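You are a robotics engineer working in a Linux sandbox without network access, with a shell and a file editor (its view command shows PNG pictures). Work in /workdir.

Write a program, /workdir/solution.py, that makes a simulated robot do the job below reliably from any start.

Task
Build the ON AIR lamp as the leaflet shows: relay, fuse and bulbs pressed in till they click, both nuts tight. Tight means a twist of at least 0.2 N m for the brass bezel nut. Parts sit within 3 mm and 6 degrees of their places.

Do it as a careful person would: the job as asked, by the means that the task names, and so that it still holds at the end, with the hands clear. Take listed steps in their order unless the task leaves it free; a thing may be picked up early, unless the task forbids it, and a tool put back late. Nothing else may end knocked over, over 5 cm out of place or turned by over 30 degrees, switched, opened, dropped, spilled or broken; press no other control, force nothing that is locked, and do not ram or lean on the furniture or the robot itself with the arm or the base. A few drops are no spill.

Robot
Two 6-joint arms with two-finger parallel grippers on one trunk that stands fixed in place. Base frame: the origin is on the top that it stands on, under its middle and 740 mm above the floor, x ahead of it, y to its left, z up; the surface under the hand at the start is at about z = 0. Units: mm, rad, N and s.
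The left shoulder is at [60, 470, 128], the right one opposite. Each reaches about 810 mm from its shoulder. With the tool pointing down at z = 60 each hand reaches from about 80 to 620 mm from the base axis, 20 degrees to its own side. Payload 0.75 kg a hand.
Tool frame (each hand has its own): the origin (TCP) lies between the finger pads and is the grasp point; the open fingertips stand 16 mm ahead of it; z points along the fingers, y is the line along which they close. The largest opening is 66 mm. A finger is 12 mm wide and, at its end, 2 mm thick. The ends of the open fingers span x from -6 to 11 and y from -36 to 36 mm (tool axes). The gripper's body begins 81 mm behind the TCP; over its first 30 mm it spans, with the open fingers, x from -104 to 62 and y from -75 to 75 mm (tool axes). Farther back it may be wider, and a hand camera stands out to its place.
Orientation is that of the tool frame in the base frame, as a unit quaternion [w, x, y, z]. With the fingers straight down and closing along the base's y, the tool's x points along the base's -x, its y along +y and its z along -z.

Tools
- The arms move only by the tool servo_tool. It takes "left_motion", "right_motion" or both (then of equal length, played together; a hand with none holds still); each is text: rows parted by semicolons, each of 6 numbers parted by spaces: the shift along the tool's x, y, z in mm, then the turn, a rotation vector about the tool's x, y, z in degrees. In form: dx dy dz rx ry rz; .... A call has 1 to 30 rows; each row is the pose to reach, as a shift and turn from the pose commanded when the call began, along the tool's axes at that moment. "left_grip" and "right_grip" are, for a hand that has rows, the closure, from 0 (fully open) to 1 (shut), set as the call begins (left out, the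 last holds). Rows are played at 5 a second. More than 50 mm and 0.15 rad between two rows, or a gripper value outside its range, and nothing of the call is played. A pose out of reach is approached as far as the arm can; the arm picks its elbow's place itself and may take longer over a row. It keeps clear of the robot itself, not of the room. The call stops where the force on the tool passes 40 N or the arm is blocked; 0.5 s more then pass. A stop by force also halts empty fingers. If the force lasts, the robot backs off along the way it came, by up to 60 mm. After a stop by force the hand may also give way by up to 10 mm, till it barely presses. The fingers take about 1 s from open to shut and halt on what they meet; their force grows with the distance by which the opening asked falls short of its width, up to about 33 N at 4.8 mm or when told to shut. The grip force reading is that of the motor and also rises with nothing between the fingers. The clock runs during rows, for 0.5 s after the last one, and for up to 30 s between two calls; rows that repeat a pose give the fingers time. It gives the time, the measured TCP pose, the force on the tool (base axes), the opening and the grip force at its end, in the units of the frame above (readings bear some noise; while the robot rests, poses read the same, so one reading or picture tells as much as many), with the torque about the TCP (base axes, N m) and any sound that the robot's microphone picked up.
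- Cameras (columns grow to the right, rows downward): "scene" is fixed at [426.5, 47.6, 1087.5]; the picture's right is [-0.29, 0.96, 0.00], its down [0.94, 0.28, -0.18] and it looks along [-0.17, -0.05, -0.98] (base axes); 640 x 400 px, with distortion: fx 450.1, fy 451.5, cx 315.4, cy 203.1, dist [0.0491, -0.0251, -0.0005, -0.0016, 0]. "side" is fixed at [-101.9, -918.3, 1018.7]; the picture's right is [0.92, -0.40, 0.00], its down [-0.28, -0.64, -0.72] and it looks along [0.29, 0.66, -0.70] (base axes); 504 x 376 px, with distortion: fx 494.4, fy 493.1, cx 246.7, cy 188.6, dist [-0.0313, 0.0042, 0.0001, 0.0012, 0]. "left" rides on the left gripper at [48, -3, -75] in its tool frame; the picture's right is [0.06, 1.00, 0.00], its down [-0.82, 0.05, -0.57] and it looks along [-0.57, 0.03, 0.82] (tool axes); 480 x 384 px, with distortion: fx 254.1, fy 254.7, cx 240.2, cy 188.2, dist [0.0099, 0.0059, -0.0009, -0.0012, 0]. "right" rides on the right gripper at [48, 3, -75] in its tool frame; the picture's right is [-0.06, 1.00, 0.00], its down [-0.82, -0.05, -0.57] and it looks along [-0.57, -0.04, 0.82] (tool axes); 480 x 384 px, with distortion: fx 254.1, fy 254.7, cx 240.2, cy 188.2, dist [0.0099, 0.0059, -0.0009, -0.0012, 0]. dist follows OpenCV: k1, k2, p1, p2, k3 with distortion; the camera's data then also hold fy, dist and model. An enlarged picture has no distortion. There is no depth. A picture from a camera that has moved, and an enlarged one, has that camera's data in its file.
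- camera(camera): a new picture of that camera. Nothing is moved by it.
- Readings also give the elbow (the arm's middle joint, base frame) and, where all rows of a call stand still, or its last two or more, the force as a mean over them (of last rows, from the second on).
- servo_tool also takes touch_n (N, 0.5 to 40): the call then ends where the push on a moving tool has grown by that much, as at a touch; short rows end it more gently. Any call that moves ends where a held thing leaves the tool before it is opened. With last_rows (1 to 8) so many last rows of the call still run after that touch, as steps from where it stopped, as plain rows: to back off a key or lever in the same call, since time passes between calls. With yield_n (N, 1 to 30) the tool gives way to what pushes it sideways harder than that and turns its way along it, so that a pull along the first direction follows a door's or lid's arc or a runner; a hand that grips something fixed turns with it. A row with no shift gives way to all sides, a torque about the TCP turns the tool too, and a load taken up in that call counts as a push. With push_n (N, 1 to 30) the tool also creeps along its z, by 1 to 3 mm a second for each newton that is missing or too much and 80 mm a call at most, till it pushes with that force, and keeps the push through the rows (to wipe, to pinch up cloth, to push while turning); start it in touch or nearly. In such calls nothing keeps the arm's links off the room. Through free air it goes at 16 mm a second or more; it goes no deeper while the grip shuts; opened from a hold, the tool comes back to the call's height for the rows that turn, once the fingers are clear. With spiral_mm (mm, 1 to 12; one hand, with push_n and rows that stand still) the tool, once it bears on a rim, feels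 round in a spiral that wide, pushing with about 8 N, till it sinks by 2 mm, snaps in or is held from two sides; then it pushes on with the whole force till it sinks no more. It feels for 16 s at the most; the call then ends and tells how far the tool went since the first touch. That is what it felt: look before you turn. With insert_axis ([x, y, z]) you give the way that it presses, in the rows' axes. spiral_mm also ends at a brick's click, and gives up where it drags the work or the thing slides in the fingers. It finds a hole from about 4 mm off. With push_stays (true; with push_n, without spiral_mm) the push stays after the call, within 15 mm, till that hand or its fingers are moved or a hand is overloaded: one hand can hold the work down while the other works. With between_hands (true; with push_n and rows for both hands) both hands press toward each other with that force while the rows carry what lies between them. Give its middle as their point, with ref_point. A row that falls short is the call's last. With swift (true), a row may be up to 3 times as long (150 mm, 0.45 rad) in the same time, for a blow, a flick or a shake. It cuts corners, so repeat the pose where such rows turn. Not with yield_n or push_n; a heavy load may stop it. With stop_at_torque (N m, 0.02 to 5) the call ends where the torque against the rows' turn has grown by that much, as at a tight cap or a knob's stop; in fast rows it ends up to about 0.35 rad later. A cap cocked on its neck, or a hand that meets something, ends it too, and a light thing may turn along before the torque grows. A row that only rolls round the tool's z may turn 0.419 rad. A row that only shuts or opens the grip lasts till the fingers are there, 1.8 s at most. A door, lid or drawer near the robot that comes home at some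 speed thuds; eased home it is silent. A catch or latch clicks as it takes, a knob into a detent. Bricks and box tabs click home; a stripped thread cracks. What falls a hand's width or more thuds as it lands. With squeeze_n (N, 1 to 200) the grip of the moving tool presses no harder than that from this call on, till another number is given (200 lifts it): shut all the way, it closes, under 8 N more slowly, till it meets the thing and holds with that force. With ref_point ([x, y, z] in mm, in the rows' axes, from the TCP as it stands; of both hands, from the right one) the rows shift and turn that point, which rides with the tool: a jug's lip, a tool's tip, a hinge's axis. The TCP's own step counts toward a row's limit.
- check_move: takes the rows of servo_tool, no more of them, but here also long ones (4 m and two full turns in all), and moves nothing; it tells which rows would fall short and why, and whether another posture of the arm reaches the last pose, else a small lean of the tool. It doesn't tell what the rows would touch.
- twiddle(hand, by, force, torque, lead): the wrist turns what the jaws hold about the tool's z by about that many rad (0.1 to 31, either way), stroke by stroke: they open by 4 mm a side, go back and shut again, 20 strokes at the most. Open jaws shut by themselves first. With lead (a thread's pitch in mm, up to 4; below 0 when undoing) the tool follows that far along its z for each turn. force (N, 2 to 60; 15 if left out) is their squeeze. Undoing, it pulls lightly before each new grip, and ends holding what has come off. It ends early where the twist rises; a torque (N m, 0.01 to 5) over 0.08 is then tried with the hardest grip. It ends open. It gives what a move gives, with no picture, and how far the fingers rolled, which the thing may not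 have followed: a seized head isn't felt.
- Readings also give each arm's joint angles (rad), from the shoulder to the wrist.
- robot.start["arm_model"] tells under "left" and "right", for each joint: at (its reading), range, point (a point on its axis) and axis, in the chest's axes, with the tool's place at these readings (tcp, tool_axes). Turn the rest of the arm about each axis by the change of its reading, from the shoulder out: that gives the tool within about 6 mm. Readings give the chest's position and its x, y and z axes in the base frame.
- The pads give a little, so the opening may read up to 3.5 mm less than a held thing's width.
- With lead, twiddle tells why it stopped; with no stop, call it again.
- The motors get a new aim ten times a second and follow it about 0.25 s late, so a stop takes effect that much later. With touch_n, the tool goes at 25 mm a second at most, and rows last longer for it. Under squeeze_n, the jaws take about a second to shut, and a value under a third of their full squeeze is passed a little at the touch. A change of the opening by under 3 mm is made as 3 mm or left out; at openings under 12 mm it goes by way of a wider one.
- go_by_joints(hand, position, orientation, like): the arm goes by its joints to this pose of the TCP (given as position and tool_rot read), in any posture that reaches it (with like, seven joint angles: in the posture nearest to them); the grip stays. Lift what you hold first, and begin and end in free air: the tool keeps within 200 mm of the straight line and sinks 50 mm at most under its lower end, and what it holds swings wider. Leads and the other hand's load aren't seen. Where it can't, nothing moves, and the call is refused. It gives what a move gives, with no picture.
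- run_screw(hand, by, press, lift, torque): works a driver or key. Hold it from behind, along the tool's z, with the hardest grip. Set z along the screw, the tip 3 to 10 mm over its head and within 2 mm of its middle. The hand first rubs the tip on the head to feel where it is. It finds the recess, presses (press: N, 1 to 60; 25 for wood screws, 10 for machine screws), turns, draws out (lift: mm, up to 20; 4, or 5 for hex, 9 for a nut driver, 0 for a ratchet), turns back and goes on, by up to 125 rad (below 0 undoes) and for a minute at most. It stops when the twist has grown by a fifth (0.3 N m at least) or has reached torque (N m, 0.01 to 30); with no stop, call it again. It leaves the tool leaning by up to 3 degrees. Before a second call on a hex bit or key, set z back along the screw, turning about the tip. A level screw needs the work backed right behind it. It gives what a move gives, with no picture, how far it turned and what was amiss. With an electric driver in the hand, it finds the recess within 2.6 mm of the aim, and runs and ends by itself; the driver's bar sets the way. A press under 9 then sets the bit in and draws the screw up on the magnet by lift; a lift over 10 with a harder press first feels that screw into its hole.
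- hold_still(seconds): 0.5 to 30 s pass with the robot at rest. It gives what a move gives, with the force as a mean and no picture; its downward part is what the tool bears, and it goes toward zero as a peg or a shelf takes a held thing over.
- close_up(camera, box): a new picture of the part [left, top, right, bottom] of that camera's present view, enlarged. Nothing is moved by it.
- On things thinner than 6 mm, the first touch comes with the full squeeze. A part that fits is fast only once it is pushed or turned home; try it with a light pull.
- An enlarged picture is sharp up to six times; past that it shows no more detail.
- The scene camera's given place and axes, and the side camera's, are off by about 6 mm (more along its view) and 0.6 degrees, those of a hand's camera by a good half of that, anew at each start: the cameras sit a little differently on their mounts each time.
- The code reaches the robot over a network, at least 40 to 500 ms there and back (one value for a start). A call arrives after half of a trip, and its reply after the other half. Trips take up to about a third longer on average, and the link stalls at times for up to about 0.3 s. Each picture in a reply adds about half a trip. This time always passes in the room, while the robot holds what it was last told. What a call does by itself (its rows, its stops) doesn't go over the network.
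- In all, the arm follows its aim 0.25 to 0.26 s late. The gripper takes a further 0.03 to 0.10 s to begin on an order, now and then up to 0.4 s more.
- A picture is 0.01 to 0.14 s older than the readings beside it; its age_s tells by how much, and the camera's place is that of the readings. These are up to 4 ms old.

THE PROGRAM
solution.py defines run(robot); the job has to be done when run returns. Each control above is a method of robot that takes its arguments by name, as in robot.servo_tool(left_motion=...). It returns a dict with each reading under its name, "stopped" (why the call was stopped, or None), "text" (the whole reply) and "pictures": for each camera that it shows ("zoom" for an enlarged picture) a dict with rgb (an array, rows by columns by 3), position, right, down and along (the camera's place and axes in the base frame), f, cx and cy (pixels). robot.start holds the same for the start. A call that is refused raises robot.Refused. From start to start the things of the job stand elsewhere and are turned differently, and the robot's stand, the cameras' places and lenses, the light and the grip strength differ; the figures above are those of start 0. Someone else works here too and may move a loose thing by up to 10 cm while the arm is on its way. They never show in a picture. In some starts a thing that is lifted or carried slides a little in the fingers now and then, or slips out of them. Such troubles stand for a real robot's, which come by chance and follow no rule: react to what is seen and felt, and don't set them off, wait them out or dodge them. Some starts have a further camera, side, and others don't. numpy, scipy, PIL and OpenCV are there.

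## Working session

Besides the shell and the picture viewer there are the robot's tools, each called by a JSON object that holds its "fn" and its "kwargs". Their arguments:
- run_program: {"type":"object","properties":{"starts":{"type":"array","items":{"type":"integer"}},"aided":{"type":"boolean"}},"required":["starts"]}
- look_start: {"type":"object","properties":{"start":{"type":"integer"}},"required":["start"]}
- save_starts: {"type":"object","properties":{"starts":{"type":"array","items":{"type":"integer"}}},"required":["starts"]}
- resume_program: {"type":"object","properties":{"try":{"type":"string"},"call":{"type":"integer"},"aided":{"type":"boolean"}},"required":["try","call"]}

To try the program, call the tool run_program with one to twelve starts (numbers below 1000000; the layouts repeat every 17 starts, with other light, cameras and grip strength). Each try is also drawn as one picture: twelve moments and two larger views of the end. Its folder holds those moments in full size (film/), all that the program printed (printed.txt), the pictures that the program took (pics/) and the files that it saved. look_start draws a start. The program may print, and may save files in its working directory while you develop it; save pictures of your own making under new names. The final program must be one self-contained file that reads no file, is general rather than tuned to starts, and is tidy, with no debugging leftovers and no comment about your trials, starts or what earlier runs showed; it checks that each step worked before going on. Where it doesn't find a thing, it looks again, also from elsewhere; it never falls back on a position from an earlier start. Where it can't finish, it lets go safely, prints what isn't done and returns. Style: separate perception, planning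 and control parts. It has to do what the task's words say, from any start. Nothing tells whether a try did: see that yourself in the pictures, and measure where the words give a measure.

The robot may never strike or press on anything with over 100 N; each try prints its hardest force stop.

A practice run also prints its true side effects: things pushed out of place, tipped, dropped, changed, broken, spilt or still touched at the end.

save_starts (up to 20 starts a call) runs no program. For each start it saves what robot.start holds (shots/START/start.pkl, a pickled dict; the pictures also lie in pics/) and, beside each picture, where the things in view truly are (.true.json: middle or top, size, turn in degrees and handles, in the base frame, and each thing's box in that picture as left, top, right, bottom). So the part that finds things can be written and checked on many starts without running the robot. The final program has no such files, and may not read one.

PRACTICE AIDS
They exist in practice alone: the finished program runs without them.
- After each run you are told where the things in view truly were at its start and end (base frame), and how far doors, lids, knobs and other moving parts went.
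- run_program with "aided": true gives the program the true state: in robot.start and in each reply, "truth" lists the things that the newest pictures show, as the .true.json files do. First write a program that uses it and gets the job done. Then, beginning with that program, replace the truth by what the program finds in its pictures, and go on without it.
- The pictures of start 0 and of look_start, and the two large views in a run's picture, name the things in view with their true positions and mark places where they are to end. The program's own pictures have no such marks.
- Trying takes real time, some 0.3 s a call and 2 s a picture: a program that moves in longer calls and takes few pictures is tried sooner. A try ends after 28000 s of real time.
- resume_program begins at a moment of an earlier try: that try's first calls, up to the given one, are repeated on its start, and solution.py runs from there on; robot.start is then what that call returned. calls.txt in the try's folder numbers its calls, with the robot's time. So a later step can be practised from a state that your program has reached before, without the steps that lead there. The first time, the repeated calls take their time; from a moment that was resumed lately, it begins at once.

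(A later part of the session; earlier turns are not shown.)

```bash
cd /workdir; cat src/g_plan.py
```

```text
# ======================================================================================
# Planning, part 1: the hand, the room around it, and ways through that room.
# ======================================================================================

WIDEST, FINGERTIP, PAD_MIDDLE = 66.0, 16.3, 2.0
DOWN = turn(y=180)
# Sections of a finger: z, from x to x, thickness.
FINGER = ((FINGERTIP, -3, 8, 2.8), (0, -6, 12.5, 8.7), (-16, -8, 18, 13.3), (-46, -12, 28, 22), (-82, -15, 28, 22))
PALM = (Shape().block((-18, 30), (-76, 76), (-108, -79)).block((25, 64), (-26, 26), (-112, -69))
        .block((-124, -30), (-26, 26), (-146, -96)).block((-38, 38), (-42, 42), (-235, -108)))


@functools.lru_cache(None)
def fingers(opening, grown=0.0):
    """Both fingers at an opening, as a kind of thing in the tool frame."""
    shape = Shape()
    for side in (1, -1):
        shape.solid([(x, side * (opening / 2 + y), z + grown) for z, x0, x1, thickness in FINGER
                     for x in (x0 - grown, x1 + grown) for y in (-grown, thickness + grown)])
    return Kind("fingers", shape, 1, 0.0)


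@functools.lru_cache(None)
def mitten(opening, end=FINGERTIP):
    """The fingers, as far as this z, together with the room between them."""
    corners = np.vstack(fingers(opening).shape.corners)
    return Shape().solid(corners[corners[:, 2] <= end])


class Room:
    """Obstacles, given as (shape, pose) pairs."""

    def __init__(self, placed):
        self.planes, bounds = [], []
        for shape, T in placed:
            for corners, planes in zip(shape.corners, shape.planes):
                normals = planes[:, :3] @ T[:3, :3].T
                self.planes.append((normals.T, planes[:, 3] - normals @ T[:3, 3]))
                bounds.append([apply(T, corners).min(0), apply(T, corners).max(0)])
        self.low, self.high = np.array(bounds).transpose(1, 0, 2)
        self.points = np.vstack([apply(T, shape.cloud) for shape, T in placed])

    def clearance(self, shape, T, enough=10.0):
        """The least distance between a shape at this pose and the obstacles, if it is under enough."""
        points, least = apply(T, shape.cloud), enough
        low, high = points.min(0) - enough, points.max(0) + enough
        close = np.flatnonzero(((self.low < high) & (self.high > low)).all(1))
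        for k in close:
            inside = points[((points > self.low[k] - enough) & (points < self.high[k] + enough)).all(1)]
            if len(inside):
                least = min(least, (inside @ self.planes[k][0] + self.planes[k][1]).max(1).min())
        if len(close) and least > 0:
            inside = self.points[((self.points > low) & (self.points < high)).all(1)]
            if len(inside):
                least = min(least, shape.clearance(apply(inverse(T), inside)).min())
        return least


GROUND = Room([(FLOOR, np.eye(4))])


def posture(arm, T):
    """The joint angles for a tool pose and a cost for how awkward they are; infinite if out of reach."""
    q = arm.calibration.joints(T)
    if q is None or (np.abs(q - arm.chain.limits.mean(1)) > np.diff(arm.chain.limits)[:, 0] / 2 - 0.07).any():
        return None, np.inf
    stretch = np.linalg.norm(T[:3, 3] - arm.chain.lengths[2] * T[:3, 2] - arm.shoulder)
    roll, bend, twist = np.degrees(np.abs(q[3:]))
    if stretch > 588 or bend < 14 or roll > 140:
        return None, np.inf
    return q, (max(stretch - 500, 0) / 90) ** 2 + (max(35 - bend, 0) / 25) ** 2 + 0.3 * (roll / 90) ** 2 \
        + 0.2 * (twist / 170) ** 4


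class Space:
    """Where the hands may go among these things and heaps of cloth."""

    def __init__(self, arms, things, heaps):
        self.arms, self.things, self.heaps = arms, things, heaps
        self.cloth = [Room([(heap, np.eye(4))]) for heap in heaps]
        robot = Shape().lathe([(60, 0), (60, 900)], arms[0].calibration.base[:2, 3], sides=12)
        for arm in arms:
            robot.lathe([(108, 0), (108, 210)], arm.shoulder[:2], sides=16)
        self.room = Room([(thing.shape, thing.T) for thing in things] + [(LEAFLET, np.eye(4)), (robot, np.eye(4))])

    def hand_cost(self, T, opening):
        """A cost for the nearness of the palm and the fingers' roots to things, and for brushing cloth."""
        roots = self.room.clearance(mitten(round(opening), -16), T, 7)
        palm = min(self.room.clearance(PALM, T, 16), GROUND.clearance(PALM, T, 16))
        brush = sum(12 - room.clearance(shape, T, 12) for room in self.cloth
                    for shape in (PALM, fingers(round(opening)).shape))
        return np.inf if palm < 5 or roots < 1.5 else (16 - palm) / 25 + (7 - roots) / 8 + brush / 14

    def clearance(self, T, jaws, enough, held=None):
        """How far the palm, these jaws and a part held in the tool frame keep off everything, if under enough."""
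        bodies = [(jaws, T), (PALM, T)] + ([(held.shape, T @ held.T)] if held else [])
        rooms = [GROUND, self.room] + self.cloth
        return min(room.clearance(shape, at, enough) for shape, at in bodies for room in rooms)

    def free(self, T, jaws, margin, held=None):
        return self.clearance(T, jaws, max(margin, 0.0), held) >= margin

    def raised(self, arm, T, height):
        """Joint angles with the tool that much higher, and drawn in or out as far as its reach needs."""
        inward = unit((arm.shoulder - T[:3, 3]) * (1, 1, 0))
        for pull in (0, 15, 30, -30, 60, -60, 100):
            q, _ = posture(arm, shift(*(height * UP + pull * inward)) @ T)
            if q is not None:
                return [q]
        return []

    def way(self, arm, q, held=None):
        """Joint angles through which the arm gets to q without touching anything, or None."""
        start, goal, jaws = arm.tool, arm.calibration.tool(q), mitten(round(arm.width))
        least = [self.clearance(T, jaws, 14, held) - 1.5 for T in (start, goal)]

        def clear(stops, wanted):
            def margin(T):
                return min(wanted, *(max(m, 0.25 * np.linalg.norm((T - end)[:3, 3]) + min(m, 0))
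                                     for m, end in zip(least, (start, goal))))
            return all(self.free(T, jaws, margin(T), held)
                       for a, b in zip(stops, stops[1:]) for T in poses_between(arm, a, b))
        lifts = [[self.raised(arm, T, max(z - T[2, 3], 0)) for T in (start, goal)] for z in (110, 150, 200, 260)]
        for wanted in (12.0, 6.0, 2.0) if least[1] > -2 else ():
            for way in [[]] + [up + down for up, down in lifts]:
                if clear([arm.q] + way + [q], wanted):
                    return way + [q]
            roots = [[[end]] + [[end] + lift[k] for lift in lifts[:2] if lift[k] and clear([end] + lift[k], wanted)]
                     for k, end in enumerate((arm.q, q))]
            way = detour(arm, roots, functools.partial(clear, wanted=wanted))
            if way:
                return way[1:]
        return None

    def way_to_view(self, arm, target, distance, cost_of_view):
        """The way to joint angles at which the hand's camera looks at a point, or None.

        cost_of_view takes the camera's pose and the joint angles.
        """
        seat, options = arm.calibration.seat(), []
        for yaw, lean, farther in itertools.product(range(0, 360, 20), (-35, -15, 0, 15), (0, 50)):
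            camera = turn(z=yaw) @ turn(y=180 + lean) @ pose(rotation=seat[:3, :3])
            camera[:3, 3] = target - (distance + farther) * camera[:3, 2]
            q, cost = posture(arm, camera @ inverse(seat))
            if q is not None:
                line = target - np.outer((20, 40, 60, 80), camera[:3, 2])
                veiled = sum(np.maximum(15 - heap.clearance(line), 0).sum() for heap in self.heaps)
                options.append((cost + cost_of_view(camera, q) + veiled / 12 + farther / 20, q, camera))
        rim = ring(8, 0, sides=4) + target
        screens = [(thing.shape, inverse(thing.T)) for thing in self.things if not near([thing], target, 1)]
        stops = (q for _, q, camera in sorted(options, key=lambda option: option[0])
                 if not any(shape.hides(apply(T, camera[:3, 3]), apply(T, rim)).sum() > 2 for shape, T in screens)
                 and self.free(camera @ inverse(seat), mitten(WIDEST), 12))
        return next(filter(None, (self.way(arm, q) for q in itertools.islice(stops, 5))), None)


def view_cost(arm, earlier, slant, leeway):
    """A cost for camera poses: near this slant, well apart from earlier views, and not far for the arm."""
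    def cost(camera, q):
        apart = min([angle_between(camera[:3, 2], view.T[:3, 2]) for view in earlier] + [50])
        return (50 - apart) / 10 + ((angle_between(camera[:3, 2], -UP) - slant) / leeway) ** 2 \
            + 0.15 * np.abs(q - arm.q).sum()
    return cost


def sweep(a, b):
    """About how far the hand sweeps as the joints turn from a to b."""
    return np.abs(b - a) @ (500, 500, 400, 200, 200, 120)


def poses_between(arm, a, b):
    """Tool poses, about a finger's width apart, as the joints turn evenly from a to b."""
    count = int(sweep(a, b) / 30) + 1
    return (arm.calibration.tool(a + (b - a) * k / count) for k in range(1, count + 1))


def detour(arm, trees, clear):
    """Grows two trees of clear paths toward postures drawn in the open until they meet; gives that path, or None."""
    random, (a, b) = np.random.default_rng(0), (tree[-1][-1] for tree in trees)
    for spread in np.linspace(0.4, 1.6, 150):
        T = arm.calibration.tool(a + random.random() * (b - a) + spread * random.normal(
            (0, -0.15, -0.1, 0, 0.15, 0), (0.3, 0.2, 0.25, 0.4, 0.3, 0.6)))
        q, cost = posture(arm, T)
        if cost < 1.5 and 110 < T[2, 3] < 330 and T[2, 2] < -0.35:
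            paths = [min(tree, key=lambda path: sweep(path[-1], q)) + [q] for tree in trees]
            grown = [clear(path[-2:]) for path in paths]
            if all(grown):
                return paths[0] + paths[1][-2::-1]
            for tree, path in itertools.compress(zip(trees, paths), grown):
                tree.append(path)
    return None


# ======================================================================================
# Planning, part 2: how to hold a part, and in which legs to bring it to its place.
# ======================================================================================

class Hold:
    """A way to hold a part: the tool's pose in the part's frame, and the width between the pads."""

    def __init__(self, G, width, lean, cost):
        self.G, self.width, self.lean, self.cost = G, width, lean, cost


def side_holds(width, spins, half, low, high, floor, heights, leans, centre=0.0):
    """Holds on two opposite faces, or lines, that span +- half across the part and low to high along it.

    The fingertips stay above floor. Each inner list is one hold at ever smaller depths in the fingers.
    """
    face = np.array(list(itertools.product(np.linspace(-1, 1, 13) * min(half, 12), [0], np.linspace(low, high, 21))))
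    tips = [(x, 0, FINGERTIP) for x in FINGER[0][1:3]]
    for spin, height, lean, flip in itertools.product(spins, heights, leans, (0, 180)):
        depths, middle = [], PAD_MIDDLE if lean or half else 0.0
        for depth in (0, 4, 7, 9, 10.5, 12, 13.5, 15):
            G = shift(z=height) @ turn(y=180 + lean) @ turn(z=flip) @ shift(-middle, 0, -depth)
            x, _, z = apply(inverse(G), face).T
            touch = np.c_[x, z][(z < FINGERTIP - 0.5) & (z > -8) & (np.abs(x - PAD_MIDDLE) < 5 + 0.2 * (FINGERTIP - z))]
            spread = np.sqrt(touch.var(0).sum()) if len(touch) > 3 else 0.0
            if apply(G, tips)[:, 2].min() >= floor and spread > 1.2:
                depths.append(Hold(shift(y=centre) @ turn(z=spin) @ G, width, lean, 2.5 / spread + 0.02 * depth))
        yield sorted(depths, key=lambda hold: hold.cost)


def rescue_holds(length, *plugs):
    """Holds on the two ends, or across the plug, of a part that lies too close to something for any other."""
    for spin, side in itertools.product((0, 90), (90, -90)):
        yield [Hold(shift(z=length / 2) @ turn(z=spin) @ turn(x=side) @ shift(-PAD_MIDDLE, 0, -depth), length, 180, 2.5)
               for depth in (9, 10.5, 12, 13.5)]
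    for (spin, width), flip in itertools.product(zip((90, 0), plugs), (0, 180)):
        G = shift(z=-0.5) @ turn(z=spin) @ turn(y=270) @ turn(z=flip)
        yield [Hold(G @ shift(-PAD_MIDDLE, 0, -depth), width, 180, 3.0) for depth in (10.5, 12, 13.5)]


PIN_LEANS = (0, 20, 35, 45, 55, 65, 90, 115, 140)
HOLDS = {BULB: [*side_holds(18.1, [0], 0, 21, 31, 10, (24, 26.5, 29), PIN_LEANS), *rescue_holds(38.7, 9.2)],
         FUSE: [*side_holds(14.1, [0], 0, 9.5, 27.5, 10.5, (17, 20, 23), PIN_LEANS), *rescue_holds(28.8, 8.5)],
         RELAY: [*side_holds(21.6, [0], 8, 9.5, 34.5, 11, (22, 26), PIN_LEANS),
                 *side_holds(16.6, [90], 10.5, 9.5, 34.5, 11, (22, 26), PIN_LEANS), *rescue_holds(34.8, 9.4, 13.8)],
         NUT: [*side_holds(25.2, [0], 0, 4.5, 12.5, 2.4, (8.5,), (0, 20, 35, 50)),
               *side_holds(25.2, [0], 0, 4.5, 12.5, -9, (8.5,), (70, 90, 130, 150))],
         LENS: [*side_holds(41.6, [90, 270], 18, 10, 20.5, 10.6, (16,), (0, 12, 25)),
                *side_holds(37.2, [0, 180], 20, 10, 20.5, 10.6, (16,), (0, 12, 25))],
         GRID: [*side_holds(58, [90, 270], 146, 0, 40, 12, (30,), (0, 12, 25))],
         BEZEL: [*side_holds(58, [90, 270], 172, 0, 8, 0.5, (4.5,), (0, 12, 25), centre=4.0)]}


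def seen_end_on(kind, hold):
    """Whether the hand's camera looks so nearly along a held part that a swing in the fingers would hardly show."""
    return kind in PINS and angle_between(hold.G[2, :3], unit(np.array([46, 0, -83]))) < (12 if kind is BULB else 20)


def alike(part, T):
    """The poses in which a part looks just as it does at T."""
    if not part.kind.period:
        level = np.cross(UP, T[:3, 2])
        T = frame(T[:3, 3], T[:3, 2], level if np.linalg.norm(level) > 0.1 else (0, 1, 0))
    period = 360.0 if part.letter in ("A", "R") else part.kind.period or 15.0
    return [T @ SPINS[int(spin)] for spin in np.arange(0, 360, period)]


def nearest_alike(part, T, other):
    """Of the poses in which a part looks as it does at T, the one that is turned most like another pose."""
    return min(alike(part, T), key=lambda option: np.abs(option - other)[:3, :3].sum())


SPINS = {spin: turn(z=spin) for spin in range(0, 360, 15)}


class Stance:
    """An arm with a hold on a part that is at a pose."""

    def __init__(self, arm, hold, T, gap, cost):
        self.arm, self.hold, self.T, self.gap, self.cost = arm, hold, T, gap, cost

    @property
    def tool(self):
        return self.T @ self.hold.G

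    @property
    def manner(self):
        return self.arm.name, self.hold.width, round(self.hold.lean / 25)

    @property
    def opening(self):
        return min(self.hold.width + 2 * self.gap, WIDEST)


class Planner(Space):
    """Plans for one part among the other things."""

    def __init__(self, arms, things, heaps, part):
        super().__init__(arms, [thing for thing in things if thing is not part], heaps)
        self.part = part

    def stance(self, arm, hold, poses, gaps):
        """The best stance with this hold on the part at one of these poses, or None."""
        options, closed = [], fingers(round(hold.width)).shape
        for T in poses:
            tool = T @ hold.G
            tilt, slope = np.degrees([np.arccos(np.clip(-tool[2, 2], -1, 1)), np.arcsin(min(abs(tool[2, 1]), 1))])
            if tilt < 68 and slope < 33 and GROUND.clearance(closed, tool, 2) > 0.7:
                options.append((posture(arm, tool)[1] + 0.5 * (tilt / 62) ** 4 + (slope / 18) ** 2, T, tool))
        best, bound = None, np.inf
        for cost, T, tool in sorted(options, key=lambda option: option[0]):
            if not cost < bound or self.room.clearance(closed, tool, 1) < 0.3:
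                continue
            for gap, toll in [(gap, toll) for gap, toll in gaps if cost + toll < bound]:
                shape = fingers(round(min(hold.width + 2 * gap, WIDEST))).shape
                clearance = min(self.room.clearance(shape, shift(*lift * way_out(tool)) @ tool, 3) for lift in (0, 8))
                if clearance > min(0.3 * gap, 1.5) and GROUND.clearance(shape, tool, 2) > 0.5:
                    total = cost + toll + 0.1 * (3 - clearance) + self.hand_cost(tool, hold.width + 2 * gap)
                    if total < bound and posture(arm, shift(z=26) @ tool)[0] is not None:
                        best, bound = Stance(arm, hold, T, gap, total), total
                    if total < np.inf:
                        break
        return best

    def take(self, arm, hold, T):
        return self.stance(arm, hold, alike(self.part, T), ((7, 0.0), (4, 0.15), (2.5, 0.7), (1.5, 2.0)))

    def put(self, arm, hold, T):
        return self.stance(arm, hold, alike(self.part, T), ((7, 0.0), (4, 0.1), (2.5, 0.3)))

    def upright(self, point, tip, opening, at_work):
        """An arm, the one at work if that will do, and its pose straight down with a tip of the tool at a point."""
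        options = []
        for arm, yaw in itertools.product(self.arms, range(0, 360, 15)):
            tool = shift(*point) @ turn(z=yaw) @ DOWN @ shift(*-np.asarray(tip))
            q, cost = posture(arm, tool)
            if q is not None and self.free(tool, fingers(opening).shape, 1.0):
                options.append((cost + 0.7 * (arm is not at_work) + 0.1 * abs(q[5] - arm.q[5]), arm, tool))
        return min(options, key=lambda option: option[0])[1:] if options else None

    def takes(self, T):
        """For each kind of hold, the best stance in which the part can be taken at T; the best first."""
        found, arms = [], [arm for arm in self.arms if np.linalg.norm(T[:3, 3] - arm.shoulder) < 760]
        for arm, depths in itertools.product(arms, HOLDS[self.part.kind]):
            stances = filter(None, (self.take(arm, hold, T) for hold in depths))
            best = next(stances, None)
            if best:
                others = itertools.islice(stances, 2 if best.gap < 7 else 0)
                found.append(min([best, *others], key=lambda take: take.cost + take.hold.cost))
                found[-1].cost += 0.7 * self.part.tried.count(found[-1].manner)
        return sorted(found, key=lambda take: take.cost + take.hold.cost)

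    def leg(self, takes, put, bound=np.inf):
        """The best (cost, take, put) under a bound; put(take) gives the stance at the goal."""
        best = (bound, None, None)
        for take in takes:
            if take.cost + take.hold.cost >= best[0]:
                break
            end = put(take)
            if end and take.cost + take.hold.cost + end.cost < best[0]:
                best = (take.cost + take.hold.cost + end.cost, take, end)
        return best

    def stopovers(self, first, goal, shunned=()):
        """For the handiest free spots well off the shunned points, the poses in which an arm may lay the part down."""
        part, spots, plot, yaws = self.part, [], self.part.shape, [0]
        if part.kind in PARTS:
            radius = np.linalg.norm(part.shape.cloud - (0, 0, part.kind.middle), axis=1).max()
            plot, yaws = Shape().lathe([(radius, 1), (radius, 20)], sides=8), range(0, 360, 30)

        def strain(arm, point, easy=430):
            return (max(np.linalg.norm((point - arm.shoulder)[:2]) - easy, 0) / 100) ** 2
        for x, y in itertools.product((-125, -30, 20, 75, 110, 145), range(-360, 361, 30)):
            spot = np.array([x, y, ground((x, y))])
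            if all(room.clearance(plot, shift(*spot) @ shift(z=0.5), 14) >= 14 for room in [self.room] + self.cloth) \
                    and all(plot.clearance(np.array([point - spot]))[0] > 60 for point in shunned):
                onward = min(strain(arm, spot) + strain(arm, goal[:3, 3], 520) for arm in self.arms)
                spots.append((strain(first, spot) + onward + np.linalg.norm(spot - part.middle) / 1000
                              + 0.5 * (spot[2] == 0), tuple(spot)))
        tilt = angle_between(part.T[:3, 2], UP)
        rests = [rest for rest in part.kind.rests if tilt - 105 < angle_between(rest[0][:3, 2], UP) < 100]
        drop = 4.0 if tilt > 135 else 0.0  # The fingers reach past a part that was taken on its head.
        for _, spot in sorted(spots)[:6]:
            yield [shift(*spot) @ shift(z=height + drop) @ turn(z=yaw) @ rest @ shift(z=-part.kind.middle)
                   for rest, height, odds in rests if odds == rests[0][2]
                   for yaw in yaws if part.kind.period or not yaw or abs(rest[2, 2]) < 0.5]

    def aside(self, shunned):
        """A leg, as (take, put), that lays the part down well off these points; or None."""
        takes = self.takes(self.part.T)[:12]
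        for poses in self.stopovers(takes[0].arm, self.part.T, shunned) if takes else ():
            legs = [self.leg(takes, lambda take: self.put(take.arm, take.hold, T)) for T in poses]
            _, take, put = min(legs, key=lambda leg: leg[0])
            if take:
                return take, put
        return None

    def plan(self, goal):
        """The next leg toward the goal as (take, put, whether that is the goal), or None."""
        ends = {}

        def put(take):
            key = (take.arm, take.hold)
            if key not in ends:
                fits = take.hold.lean <= (50 if self.part.kind is NUT else 70)
                ends[key] = self.put(take.arm, take.hold, goal) if fits else None
                if ends[key] and seen_end_on(self.part.kind, take.hold):
                    ends[key].cost += 1.0
            return ends[key]
        takes = self.takes(self.part.T)
        cost, take, end = self.leg(takes, put)
        best, fallback = (cost, take, end, True), None
        for poses in self.stopovers(takes[0].arm, goal) if takes and cost > 5 and self.part.kind in PARTS else ():
            for T in poses:
                first = self.leg(takes[:12], lambda take: self.put(take.arm, take.hold, T), best[0] - 2)
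                if first[1]:
                    fallback = fallback or first
                    second = self.leg(self.takes(T), put, best[0] - first[0] - 1)
                    if second[1]:
                        best = (first[0] + second[0] + 1, first[1], first[2], False)
                    if best[0] < 6:
                        break
            if not best[3]:
                break
        if not best[1] and fallback:
            best = fallback + (False,)
        self.cost = best[0]  # DEV
        return best[1:] if best[1] else None


def way_out(tool):
    """The direction nearest to straight up in which the open fingers slide off a part."""
    return unit(UP - tool[2, 1] * tool[:3, 1])
```

```bash
cd /workdir; cat src/e_arm.py src/f_motion.py
```

```text
# ======================================================================================
# Control, part 1: kinematics and calibration of one arm.
# ======================================================================================

JOINTS = [0, 1, 3, 4, 5, 6]


def about_y(a):
    c, s = np.cos(a), np.sin(a)
    return np.array([[c, 0, s], [0, 1, 0], [-s, 0, c]])


def about_z(a):
    c, s = np.cos(a), np.sin(a)
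    return np.array([[c, -s, 0], [s, c, 0], [0, 0, 1]])


class Chain:
    """The nominal arm in the robot's base frame; joint angles are in radians."""

    def __init__(self, model, chest):
        points, at = np.array(model["point"])[JOINTS], np.array(model["at"])[JOINTS]
        self.shoulder = points[1] + chest
        self.sense = np.sign(model["axis"][0][2])
        self.limits = np.array(model["range"])[JOINTS]
        upper = points[2] - points[1]
        self.lengths = [np.linalg.norm(v) for v in (upper, points[4] - points[2], model["tcp"] - points[4])]
        self.crank = np.arctan2(upper @ about_z(self.sense * at[0])[:, 0], upper[2]) - at[1]

    def links(self, q):
        """The tool's pose, a point on each joint's axis, and the axes."""
        plane = about_z(self.sense * q[0])
        forearm = plane @ about_y(q[1] + q[2])
        rolled = forearm @ about_z(self.sense * q[3])
        tool = rolled @ about_y(q[4]) @ about_z(self.sense * q[5])
        elbow = self.shoulder + self.lengths[0] * (plane @ about_y(q[1] + self.crank))[:, 2]
        wrist = elbow + self.lengths[1] * forearm[:, 2]
        axes = [self.sense * UP, plane[:, 1], plane[:, 1], self.sense * forearm[:, 2], rolled[:, 1],
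                self.sense * tool[:, 2]]
        points = [self.shoulder, self.shoulder, elbow, wrist, wrist, wrist]
        return pose(wrist + self.lengths[2] * tool[:, 2], tool), np.array(points), np.array(axes)

    def forward(self, q):
        return self.links(q)[0]

    def jacobian(self, q):
        tool, points, axes = self.links(q)
        return np.vstack([np.cross(axes, tool[:3, 3] - points).T, axes.T])

    def solve(self, T):
        """Joint angles, with the elbow up and the wrist bent down, or None if T is too far."""
        reach = T[:3, 3] - self.lengths[2] * T[:3, 2] - self.shoulder
        a, b, c = self.lengths[0], self.lengths[1], np.linalg.norm(reach)
        if not abs(a - b) + 1 < c < a + b - 0.1:
            return None
        swing, slope = np.arctan2(reach[1], reach[0]), np.arccos(reach[2] / c)
        upper = slope - np.arccos((a * a + c * c - b * b) / (2 * a * c))
        fore = slope + np.arccos((b * b + c * c - a * a) / (2 * b * c))
        rest = (about_z(swing) @ about_y(fore)).T @ T[:3, :3]
        return np.array([self.sense * swing, upper - self.crank, fore - upper + self.crank,
                         self.sense * np.arctan2(rest[1, 2], rest[0, 2]), np.arccos(np.clip(rest[2, 2], -1, 1)),
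                         self.sense * np.arctan2(rest[2, 1], -rest[2, 0])])

    def weight_torques(self, q):
        """Rough torque (N m) of the arm's own weight on each joint."""
        tool, points, axes = self.links(q)
        middles = ((points[1] + points[2]) / 2, (points[2] + points[3]) / 2, (points[3] + tool[:3, 3]) / 2)
        torques = np.zeros(6)
        for middle, kilograms, last in zip(middles, (0.8, 1.0, 0.7), (2, 3, 5)):
            lever = middle - points[:last]
            torques[:last] += kilograms * 9.81e-3 * (lever[:, 0] * axes[:last, 1] - lever[:, 1] * axes[:last, 0])
        return torques


class Calibration:
    """Where the hand and its camera truly are in the world, given the joint readings.

    Unknowns: the place of the arm's foot (6), the joints' zero offsets (6), their give under the
    arm's weight (6) and the seat of the camera on the hand (6).
    """

    SPREAD = np.r_[15, 15, 8, 0.5, 0.5, 1.0, 1.0, 0.7, 1.0, 2.5, 2.0, 4.0,
                   0.01, 0.1, 0.2, 0.3, 0.3, 0.01, 4, 4, 4, 0.4, 0.4, 0.4]

    def __init__(self, chain, base, mount):
        self.chain, self.base, self.mount = chain, base, mount
        self.forget()

    def forget(self):
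        self.x, self.covariance = np.zeros(24), np.diag(self.SPREAD ** 2)
        self.sightings, self.slopes, self.proven = [], [], False

    def foot(self, x):
        return self.base @ shift(300, 0, 0) @ from_vector(x[:6]) @ shift(-300, 0, 0)

    def slack(self, q, x):
        return np.radians(x[6:12] + x[12:18] * self.chain.weight_torques(q))

    def seat(self, x=None):
        """The camera's pose in the tool frame."""
        return moved(self.mount, (self.x if x is None else x)[18:])

    def tool(self, q, x=None):
        x = self.x if x is None else x
        return self.foot(x) @ self.chain.forward(q + self.slack(q, x))

    def camera(self, q, x=None):
        return self.tool(q, x) @ self.seat(x)

    def joints(self, T):
        """The readings at which the tool truly has this world pose, or None."""
        q = self.chain.solve(inverse(self.foot(self.x)) @ T)
        return None if q is None else q - self.slack(q - np.radians(self.x[6:12]), self.x)

    def camera_slope(self, q, x):
        T = self.camera(q, x)
        return np.stack([difference(self.camera(q, x + d), T) for d in np.eye(24) * 0.01], 1) / 0.01

    def doubt(self, q):
        """Spread of the camera's place (mm) and of its turn (degrees) at these readings."""
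        J = self.camera_slope(q, self.x)
        variance = np.diag(J @ self.covariance @ J.T)
        return np.sqrt(variance[:3].max()), np.sqrt(variance[3:].max())

    def add(self, q, T, covariance):
        """Takes in one camera pose that was measured in the world."""
        floor = np.diag(np.r_[np.full(3, 0.15), np.full(3, 0.04)] ** 2)
        self.sightings.append((q, T, np.linalg.inv(covariance + floor)))
        self.update()

    def agreeing(self):
        """How many of the sightings the calibration explains."""
        errors = [difference(T, self.camera(q)) for q, T, _ in self.sightings]
        return sum(np.linalg.norm(error[:3]) < 5 and np.linalg.norm(error[3:]) < 1.2 for error in errors)

    def update(self):
        kept = self.slopes if len(self.slopes) > 4 else []
        self.slopes = kept + [self.camera_slope(q, self.x) for q, _, _ in self.sightings[len(kept):]]
        for tolerance in (1e4, 100.0, 15.0, 15.0):
            matrix = np.diag(self.SPREAD ** -2.0)
            vector = -matrix @ self.x
            for J, (q, T, information) in zip(self.slopes, self.sightings):
                error = difference(T, self.camera(q))
                weighted = J.T @ information / (1 + error @ information @ error / tolerance)
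                matrix, vector = matrix + weighted @ J, vector + weighted @ error
            self.covariance = np.linalg.inv(matrix)
            self.x = self.x + self.covariance @ vector


# ======================================================================================
# Control, part 2: moving the soft arms. Each joint trails its command by a sag and by a
# friction band, so the commands lead the wanted angles by what the readings have shown.
# ======================================================================================

class Setback(Exception):
    """A step did not work; the caller looks again and tries anew."""


class OutOfView(Setback):
    """An arm has no way to a view of a part."""


def quaternion(T):
    x, y, z, w = Rotation.from_matrix(T[:3, :3]).as_quat()
    return [float(w), float(x), float(y), float(z)]


JOINT_GRAIN, JOINT_SCATTER = np.radians(0.03), np.radians(0.12)
STIFFNESS = np.array([80.0, 265.0, 265.0, 67.0, 67.0, 9.5])  # N m for each radian that a joint trails.


class Trail:
    """How far each joint's command must lead it: an offset, a share of its load, and its friction."""

    def __init__(self, chain):
        self.chain = chain
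        self.terms = np.radians([[0, 0, 0.13], [0, -0.13, 0.66], [0, -0.16, 0.38],
                                 [0, -0.5, 0.1], [0, -0.3, 0.2], [0, 0, 0.17]])
        spread = np.radians([[0.03, 0, 0.05], [0.2, 0.04, 0.15], [0.15, 0.06, 0.1],
                             [0.05, 0.5, 0.05], [0.05, 0.3, 0.07], [0.05, 0, 0.07]])
        self.covariance = np.array([np.diag(row ** 2) for row in spread])

    def features(self, q, way):
        return np.stack([np.ones(6), self.chain.weight_torques(q), way * np.ones(6)], 1)

    def lead(self, q, way=0.0):
        return (self.terms * self.features(q, way)).sum(1)

    def learn(self, q, way, lead):
        for j, f in enumerate(self.features(q, way)):
            if way[j]:
                self.covariance[j, 0, 0] += np.radians(0.02) ** 2
                gain = self.covariance[j] @ f / (f @ self.covariance[j] @ f + JOINT_SCATTER ** 2)
                self.terms[j] += gain * np.clip(lead[j] - self.terms[j] @ f, -0.008, 0.008)
                self.covariance[j] -= np.outer(gain, f @ self.covariance[j])


class Arm:
    """The state of one arm: what it reads and what it was told."""

    def __init__(self, name, start):
        self.name, self.side = name, 1 if name == "left" else -1
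        self.chain = Chain(start["arm_model"][name], np.array(start["chest position"]))
        self.trail = Trail(self.chain)
        self.read(start)
        self.aim, self.aim_known = self.q + self.trail.lead(self.q), False
        mount = inverse(self.chain.forward(self.q)) @ View(start["pictures"][name]).given
        self.calibration = Calibration(self.chain, np.eye(4), mount)

    def read(self, reply):
        """Takes in a reply; the joint angles are sharpened with the finer reading of the tool's place."""
        self.all_joints = np.array(reply[self.name + "_joint angles"], float)
        q = self.all_joints[JOINTS]
        w, x, y, z = reply[self.name + "_tool_rot"]
        read = pose(reply[self.name + "_position"], Rotation.from_quat([x, y, z, w]).as_matrix())
        weights = np.r_[np.full(3, 1 / 0.12), np.full(3, 1 / np.radians(0.06))]
        error = difference(read, self.chain.forward(q))
        J = self.chain.jacobian(q) * weights[:, None]
        self.q = q + np.linalg.solve(J.T @ J + np.eye(6) / 0.0005 ** 2,
                                     J.T @ (weights * np.r_[error[:3], np.radians(error[3:])]))
        self.width = float(reply[self.name + "_grip_width"])
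        self.force = np.array(reply[self.name + "_wrist_force"], float)  # DEV
        self.torque = np.array(reply[self.name + "_ft_torque"], float)

    @property
    def tool(self):
        return self.calibration.tool(self.q)

    @property
    def shoulder(self):
        return apply(self.calibration.base, self.chain.shoulder)

    @property
    def roll(self):
        """The last joint's angle about the tool's z, in degrees."""
        return np.degrees(self.chain.sense * self.q[5])

    @property
    def twist(self):
        """The torque about the tool's z (N m) by the last joint's give, without its friction."""
        return STIFFNESS[5] * (self.chain.sense * (self.aim - self.q)[5] - self.trail.terms[5, 2])

    def joints(self, T):
        q = self.calibration.joints(T)
        if q is None:
            raise Setback("a pose is out of reach")
        return q

    def commands(self, path):
        """The commands that draw the joints along a path of angles, and the way each turns last."""
        aims, before, way = [], self.q, np.zeros(6)
        for q in path:
            moving = np.abs(q - before) > JOINT_GRAIN
            way, before = np.where(moving, np.sign(q - before), way), np.where(moving, q, before)
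            aims.append(before + self.trail.lead(before, way))
        return aims, way

    def correction(self, goal, weights, point):
        """The joint step toward a pose that turns as few joints as it can, since each adds scatter."""
        tool = self.tool
        error = difference(goal @ shift(*point), tool @ shift(*point)) * weights
        J = np.stack([difference(self.calibration.tool(self.q + d) @ shift(*point), tool @ shift(*point))
                      for d in np.eye(6) * 1e-3], 1) * 1e3 * weights[:, None]
        best = (np.inf, None)
        for chosen in list(itertools.product((False, True), repeat=6))[1:]:
            part, step = J[:, chosen], np.zeros(6)
            step[list(chosen)] = np.linalg.solve(part.T @ part + 100 * np.eye(sum(chosen)), part.T @ error)
            cost = ((error - J @ step) ** 2).sum() + 0.25 * ((part * JOINT_SCATTER) ** 2).sum()
            best = min(best, (cost, step), key=lambda pair: pair[0])
        return best[1], np.linalg.norm(error)

    def pushing(self, T, point, force):
        """The command with which the tool, held up at T, pushes straight down with a point that rides with it."""
        q, tool = self.joints(T), self.calibration.tool
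        torques = force * np.array([apply(tool(q) - tool(q + d), point)[2] for d in np.eye(6) * 1e-3])
        return q + self.trail.lead(q, 0.5 * np.tanh(torques / 0.3)) + torques / STIFFNESS

    def paced(self, aims):
        """These commands, with more put in between wherever a row would step too far."""
        rows = []
        for a, b in zip([self.aim] + aims, aims):
            step = difference(self.chain.forward(b), self.chain.forward(a))
            size = max(np.linalg.norm(step[:3]) / 45, np.linalg.norm(step[3:]) / (8 if (a - b)[:5].any() else 23.5))
            rows += list(np.linspace(a, b, int(size) + 2)[1:])
        return rows

    def rows(self, aims):
        to_command = inverse(self.chain.forward(self.aim))
        return ";".join(" ".join(f"{v:.3f}" for v in to_vector(to_command @ self.chain.forward(aim)))
                        for aim in aims)


class Rig:
    """Both arms, the cameras and the microphone; a click is put down to the subject of the work in hand."""

    def __init__(self, robot):
        self.robot, self.subject, self.clicked = robot, None, set()
        self.arms = [Arm(name, robot.start) for name in ("left", "right")]
        self.gains = {name: white_balance(robot.start["pictures"][name]) for name in ("scene", "left", "right")}

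    def call(self, tool, **arguments):
        try:
            self.reply = getattr(self.robot, tool)(**arguments)
        except self.robot.Refused as refusal:
            raise Setback(f"{tool} was refused: {refusal}")
        for arm in self.arms:
            arm.read(self.reply)
        if any(line.startswith("heard") and ("snap" in line or "click" in line)
               for line in self.reply["text"].splitlines()):
            self.clicked.add(self.subject)
        dev_call(self, tool, arguments)  # DEV
        return self.reply

    def play(self, arm, aims, grip=None, **options):
        """Sends one arm its commands, joint angles for each row; gives why it was stopped, or None."""
        aims = arm.paced(list(aims))
        if grip is not None:
            options[arm.name + "_grip"] = float(np.clip(1 - grip / WIDEST, 0, 1))
        for first in range(0, len(aims), 30):
            part = aims[first:first + 30]
            stopped = self.call("servo_tool", **{arm.name + "_motion": arm.rows(part)}, **options)["stopped"]
            arm.aim = part[-1]
            if stopped or "push_n" in options:
                arm.aim, arm.aim_known = arm.q, False
                self.resume(arm)
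            if stopped:
                return stopped
        return None

    def resume(self, arm):
        """After a call that set its own commands, gives the arm one that the program knows, where it stands."""
        if not arm.aim_known:
            aim = arm.q + arm.trail.lead(arm.q)
            before = arm.tool  # DEV
            T = arm.chain.forward(aim)
            with contextlib.suppress(Setback):
                self.call("go_by_joints", hand=arm.name, position=[float(v) for v in T[:3, 3]],
                          orientation=quaternion(T), like=[float(v) for v in arm.all_joints])
                arm.aim, arm.aim_known = aim, True
            dev_note("resume", arm.aim_known, difference(arm.tool, before)[:3])  # DEV

    def follow(self, arm, path, free=True, **options):
        """Draws an arm along a path of joint angles; in free air the trail is learnt from it."""
        (aims, way), before = arm.commands(path), arm.q
        stopped = self.play(arm, aims + aims[-1:], **options)
        if stopped:
            raise Setback(f"the arm was stopped: {stopped}")
        if np.abs(arm.q - arm.aim).max() > 0.08:
            arm.aim_known = False
            self.resume(arm)
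            raise Setback("the arm fell short of its way")
        if free and arm.aim_known:
            arm.trail.learn(arm.q, way * (way * (arm.q - before) > 3 * JOINT_GRAIN), arm.aim - arm.q)

    def glide(self, arm, goal, stride=20.0, **options):
        """Moves the tool along a straight line."""
        v = difference(goal, arm.tool)
        count = int(np.ceil(max(np.linalg.norm(v[:3]) / stride, np.linalg.norm(v[3:]) / 4, 1)))
        self.follow(arm, [arm.joints(moved(arm.tool, v * k / count)) for k in range(1, count + 1)], **options)

    def settle(self, arm, goal, tolerance, point, weights=(1, 1, 0.6, 0.4, 0.4, 0.4), tries=12):
        """Corrects the tool until a point that rides with it is where the goal has it; gives the error left."""
        extra = np.zeros(6)
        for attempt in range(tries + 1):
            (step, error), before = arm.correction(goal, np.array(weights), point), arm.q
            if error < tolerance * (1 + 0.05 * attempt) or attempt == tries:
                SETTLES.append((attempt, error))  # DEV
                return error
            extra = extra * (extra * step > 0)
            stopped = self.play(arm, [arm.q + step + arm.trail.lead(arm.q, np.sign(step)) + extra])
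            if stopped:
                raise Setback(f"the arm was stopped: {stopped}")
            stuck = np.abs(arm.q - before) < 0.4 * np.abs(step)
            extra = stuck * np.clip(extra + np.sign(step) * 0.7 * JOINT_SCATTER, -0.008, 0.008)

    def push(self, arm, T, point, force):
        """Builds up a push straight down."""
        aim = arm.pushing(T, point, force)
        self.play(arm, list(np.linspace(arm.aim, aim, 4)[1:]) + [aim] * 2)

    def relax(self, arm):
        """Takes off whatever the tool pushes with, where it stands."""
        self.play(arm, [arm.q + arm.trail.lead(arm.q)] * 2)

    def swing(self, arm, stops):
        """Turns the joints evenly from one set of angles to the next."""
        path = []
        for a, b in zip([arm.q] + stops, stops):
            tools = [arm.chain.forward(a + share * (b - a)) for share in np.linspace(0, 1, 13)]
            steps = np.array([difference(T, before) for before, T in zip(tools, tools[1:])])
            pace = max(np.linalg.norm(steps[:, :3], axis=1).max() / 32, np.linalg.norm(steps[:, 3:], axis=1).max() / 6)
            count = int(np.ceil(12 * pace * 1.2)) + 1
            ease = np.interp(np.arange(1, count + 1) / count, [0, 0.15, 0.85, 1], [0, 0.09, 0.91, 1])
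            path += [a + share * (b - a) for share in ease]
        self.follow(arm, path)

    def grip(self, arm, width):
        """Sets the opening while the arm stands still."""
        self.play(arm, [arm.aim] * 3, grip=width)

    def roll(self, arm, angle, stride, **options):
        """Turns the hand about its own axis by the last joint alone; gives why it was stopped, or None."""
        step = np.eye(6)[5] * arm.chain.sense * np.radians(angle)
        count = int(np.ceil(abs(angle) / stride))
        return self.play(arm, [arm.aim + step * min(k / count, 1) for k in range(1, count + 3)], **options)

    def picture(self, camera, box=None):
        if box is None:
            picture = self.robot.camera(camera=camera)["pictures"][camera]
        else:
            picture = self.robot.close_up(camera=camera, box=[int(v) for v in box])["pictures"]["zoom"]
        return dict(picture, gains=self.gains[camera])


TRAILS, SETTLES = [], []  # DEV
def dev_call(rig, tool, arguments):  # DEV
    rig.count = getattr(rig, "count", 0) + 1  # DEV
    extra = [l for l in rig.reply["text"].split("\n") if not l.startswith(("left_", "right_", "chest", "time_s", "left joints", "right joints", "stops so far"))]  # DEV
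    far = [(a.name, np.degrees(a.q).round(0), np.degrees(a.aim - a.q).round(1)) for a in rig.arms if tool == "hold_still" and np.abs(a.aim - a.q).max() > 0.05]  # DEV
    if extra or far: print("   [%.0f %s] %s %s" % (rig.reply["time_s"], tool, " | ".join(extra)[:400], far or ""))  # DEV
```

```bash
cd /workdir; cat src/z_dev.py dev/harness.py dev/off.py dev/jumps.py dev/holdstat.py dev/sum.sh dev/show.sh; nproc; free -g
```

```text
DEVSTATE = dict(n=0, save=True)  # DEV
def dev_note(*a):  # DEV
    print("     ", *[np.round(x, 2) if isinstance(x, (float, np.ndarray)) else x for x in a])  # DEV
def dev_things(bench):  # DEV
    print("   survey:", " ".join(f"{t.letter or t.kind.name[:2]}{t.middle[:2].round().astype(int)}".replace(" ", ",") for t in bench.things[1:] if not t.fitted))  # DEV
def dev_look(bench, arm, view, camera, fit):  # DEV
    e = difference(camera @ inverse(arm.calibration.seat()), arm.tool)  # DEV
    DEVSTATE["look"] = "cal %.1f/%.2f(%.2f,%d)" % (np.linalg.norm(e[:3]), np.linalg.norm(e[3:]), fit.support, fit.count)  # DEV
    if len(arm.calibration.sightings) < 8: print("      ", DEVSTATE["look"], end="")  # DEV
def dev_plan(part, leg):  # DEV
    take, put, last = leg  # DEV
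    print(f"   plan {part}: {take.arm.name} lean {take.hold.lean}{'B' if put.tool[2, 0] < 0 else 'A'} w{take.hold.width} gap {take.gap} G{to_vector(inverse(take.hold.G))[:3].round(1)} cost {take.cost:.1f}+{take.hold.cost:.1f}+{put.cost:.1f}", "" if last else f"stopover {put.T[:3, 3].round()}")  # DEV
def dev_fit(label, before, found, score, views, screens, axes=np.eye(4)):  # DEV
    d = axes[:3, :3].T @ (found.middle - before.middle); r = axes[:3, :3].T @ (np.degrees(np.cross(before.T[:3, 2], found.T[:3, 2])) if not found.kind.period else difference(found.T, before.T)[3:])  # DEV
    DEVSTATE["n"] += 1  # DEV
    print(f"      #{DEVSTATE['n']} {label} {found} score {score:.2f} moved {d.round(1)} {r.round(1)} {DEVSTATE.get('look')}".replace("  ", " "))  # DEV
    ims = []  # DEV
    if score > 0.72: return  # DEV
    import pickle, copy; vs = [copy.copy(v) for v in views]  # DEV
    for v in vs: v.tone = None; v._maps = {}; v.screens = [(t.shape.corners, t.T) for t in v.screens]  # DEV
    pickle.dump((label, found.kind.name, found.letter, before.T, found.T, vs, axes), open(f"fit{DEVSTATE['n']:03d}.pkl", "wb"))  # DEV
    for v in views:  # DEV
        big = found.kind not in PARTS; k = 1.2 if big else 3  # DEV
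        im = cv2.resize(v.rgb, None, fx=k, fy=k, interpolation=cv2.INTER_CUBIC)[:, :, ::-1].copy()  # DEV
        for u, w in (Trace(*entries(v, v.T, [found], v.screens + screens)[0], spacing=3).pixels + 0.5) * k - 0.5:  # DEV
            cv2.circle(im, (int(round(u * 16)), int(round(w * 16))), 12, (255, 0, 255), -1, cv2.LINE_AA, 4)  # DEV
        if not big:  # DEV
            u, w = np.clip(v.project(found.middle)[0], 0, v.size).astype(int) * k  # DEV
            im = cv2.copyMakeBorder(im, 240, 240, 240, 240, 0)[w:w + 480, u:u + 480]  # DEV
        ims.append(im)  # DEV
    for j, im in enumerate(ims): cv2.imwrite(f"fit{DEVSTATE['n']:03d}{'abcd'[j]}.jpg", im)  # DEV
def dev_checkpoint(job):  # DEV
    n = getattr(job.rig.robot, "n", None)  # DEV
    if isinstance(n, int):  # DEV
        import pickle  # DEV
        pickle.dump(dict(n=n, arms=job.rig.arms, gains=job.rig.gains, clicked=[sum(STEPS, []).index(s) for s in job.rig.clicked if s], scene=job.bench.scene, stale=job.stale, arm=job.worker.arm and job.worker.arm.name, misses=job.bench.misses, heaps=[h.corners[0] for h in job.bench.heaps], alarms=job.bench.alarms, things=[(t.kind.name, t.T, t.letter, t.fitted, t.failures, t.seat and sum(STEPS, []).index(t.seat)) for t in job.bench.things], seats=[[STEPS[k].index(s) for s in step] for k, step in enumerate(job.open_seats)]), open(f"ck{n:04d}.pkl", "wb"))  # DEV
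        print("ck", n, end=" ")  # DEV
from core import *
import core
KINDS={k.name:k for k in (BOARD,BASE,GRID,BEZEL,BULB,FUSE,RELAY,NUT,LENS)}
class Counter:
    def __init__(s,robot,n=0): s._r=robot; s.n=n; s.start=robot.start; s.Refused=robot.Refused; s.truth=None
    def __getattr__(s,name):
        f=getattr(s._r,name)
        def g(**k):
            s.n+=1; r=f(**k)
            if r.get('truth'): s.truth=r['truth']['things'] if isinstance(r['truth'],dict) else r['truth']
            return r
        return g
def restore(robot,path):
    C=pickle.load(open(glob.glob('/workdir/runs/'+path)[0],'rb'))
    rig=Rig.__new__(Rig); rig.robot=Counter(robot,C['n']); rig.arms=C['arms']; rig.subject=None; rig.gains=C.get('gains',dict(scene=1.0,left=1.0,right=1.0)); rig.clicked={sum(STEPS,[])[k] for k in C.get('clicked',C.get('wclicks',[]))}; rig.reply={'time_s':0}
    for a in rig.arms: a.calibration.proven=True
    job=Job.__new__(Job); job.rig=rig; job.bench=b=Bench(rig); job.worker=Worker(b); job.stale=C['stale']
    b.scene=C['scene']; b.misses=C['misses']; b.heaps=[Shape().solid(h) for h in C.get('heaps',[])]; b.alarms=C.get('alarms',[]); b.things=[]
    ALL=sum(STEPS,[]); job.worker.arm=next((a for a in rig.arms if a.name==C['arm']),None)
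    for k,T,l,f,n,se in C['things']:
        t=Thing(KINDS[k],T,l); t.fitted=f; t.failures=n; t.seat=None if se is None else ALL[se]; b.things.append(t)
    job.open_seats=[[STEPS[k][i] for i in s] for k,s in enumerate(C['seats'])]
    return job
def whole(robot):
    go(Job(Counter(robot)))
class Enough(Exception): pass
def go(job,limit=float(os.environ.get('L',0)) or None,nsteps=None):
    t=time.time(); sys.stdout.reconfigure(line_buffering=True)
    if nsteps: job.open_seats=job.open_seats[:nsteps]
    ck=core.dev_checkpoint
    def check(j):
        if os.path.exists('/workdir/STOP'): raise Enough
        ck(j)
    core.dev_checkpoint=check
    try: job.run()
    except Enough: print('cut short')
    print('real %.0f cpu %.0f'%(time.time()-t,time.process_time())); print(' '*4000)

def pad():
    print('.\n'*1500)
from harness import *
class Fake:
    start=None; Refused=Exception
def load(path): return restore(Fake(),path)
import glob,re,sys,numpy as np
out=[]
for d in sorted(sum([glob.glob(f'/workdir/runs/{p}_*') for p in sys.argv[1:]],[])):
    L=open(d+'/printed.txt').read().split('\n'); plan=''
    for i,l in enumerate(L):
        if '   plan ' in l: plan=re.search(r'lean (\w+)',l)[1]
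        m=re.search(r'#(\d+) in hand (\w+).*? score ([\d.]+) moved \[(.*?)\] \[(.*?)\] ?(cal)?',l)
        if m:
            a,b=[np.array(m[k].split(),float) for k in (4,5)]
            if m[6] and (np.abs(a).max()>1.5 or np.abs(b).max()>5 or float(m[3])<0.5):
                nxt=[x.strip() for x in L[i+1:i+7] if 'lined up' in x or 'Setback' in x or ' in hand ' in x]
                print(d[14:].replace('_start',':'),m[1],m[2],plan,m[3],a,b,'first' if 'grasp off' in L[i-1] else '','|',re.sub(' +',' ',nxt[0][:60]) if nxt else '')
import glob,re,sys,collections
S=collections.defaultdict(lambda:[0,0,0,0,[]])
for d in sorted(sum([glob.glob(f'/workdir/runs/{p}_*') for p in sys.argv[1:]],[])):
    txt=open(d+'/printed.txt').read()
    for m in re.split(r'(?=   plan )',txt)[1:]:
        head=m.split('\n')[0]
        if 'stopover' in head: continue
        k=re.match(r'   plan (\w+).*?: (\w+) lean (\w+) w([\d.]+)',head); 
        if k[1] not in('bulb','fuse','relay'): continue
        m=re.split(r'SEAT',m)[0]
        if 'lined up' not in m: continue
        s=S[(k[1],k[3],k[4])]; s[0]+=1
        s[1]+='since the first touch' in m
        s[2]+='pressed' in m
        bad=m.count('inserted')>1 or 'Setback' in m
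        s[3]+=bad
        if bad: s[4].append(d[14:].replace('_start',':'))
for k in sorted(S): print(k,'n %d feel %d press %d bad %d'%tuple(S[k][:4]),' '.join(S[k][4]))
#!/bin/bash
for d in /workdir/runs/$1_*; do echo "== ${d##*/}"; bash /workdir/dev/show.sh $d | grep -E "Setback|LAMP|left the tool|limit|While|real|Not done|built|no click|tight|Trace|Error|pressed|crack|thud" | sed 's/stopped in row//; s/servo_tool//; s/(the readings are from after the stop)//; s/Setback: /S: /' | cut -c1-150 | uniq -c | sed 's/^ *1 //'; done
#!/bin/bash
# compact print of the newest run
d=${1:-$(ls -d /workdir/runs/* | tail -1)}; sed -e 's/\[ \+/[/g; s/  \+/ /g; s/the commanded pose is now the measured one//' $d/printed.txt
2
               total        used        free      shared  buff/cache   available
Mem:               3           0           3           0           0           3
Swap:              0           0           0
```

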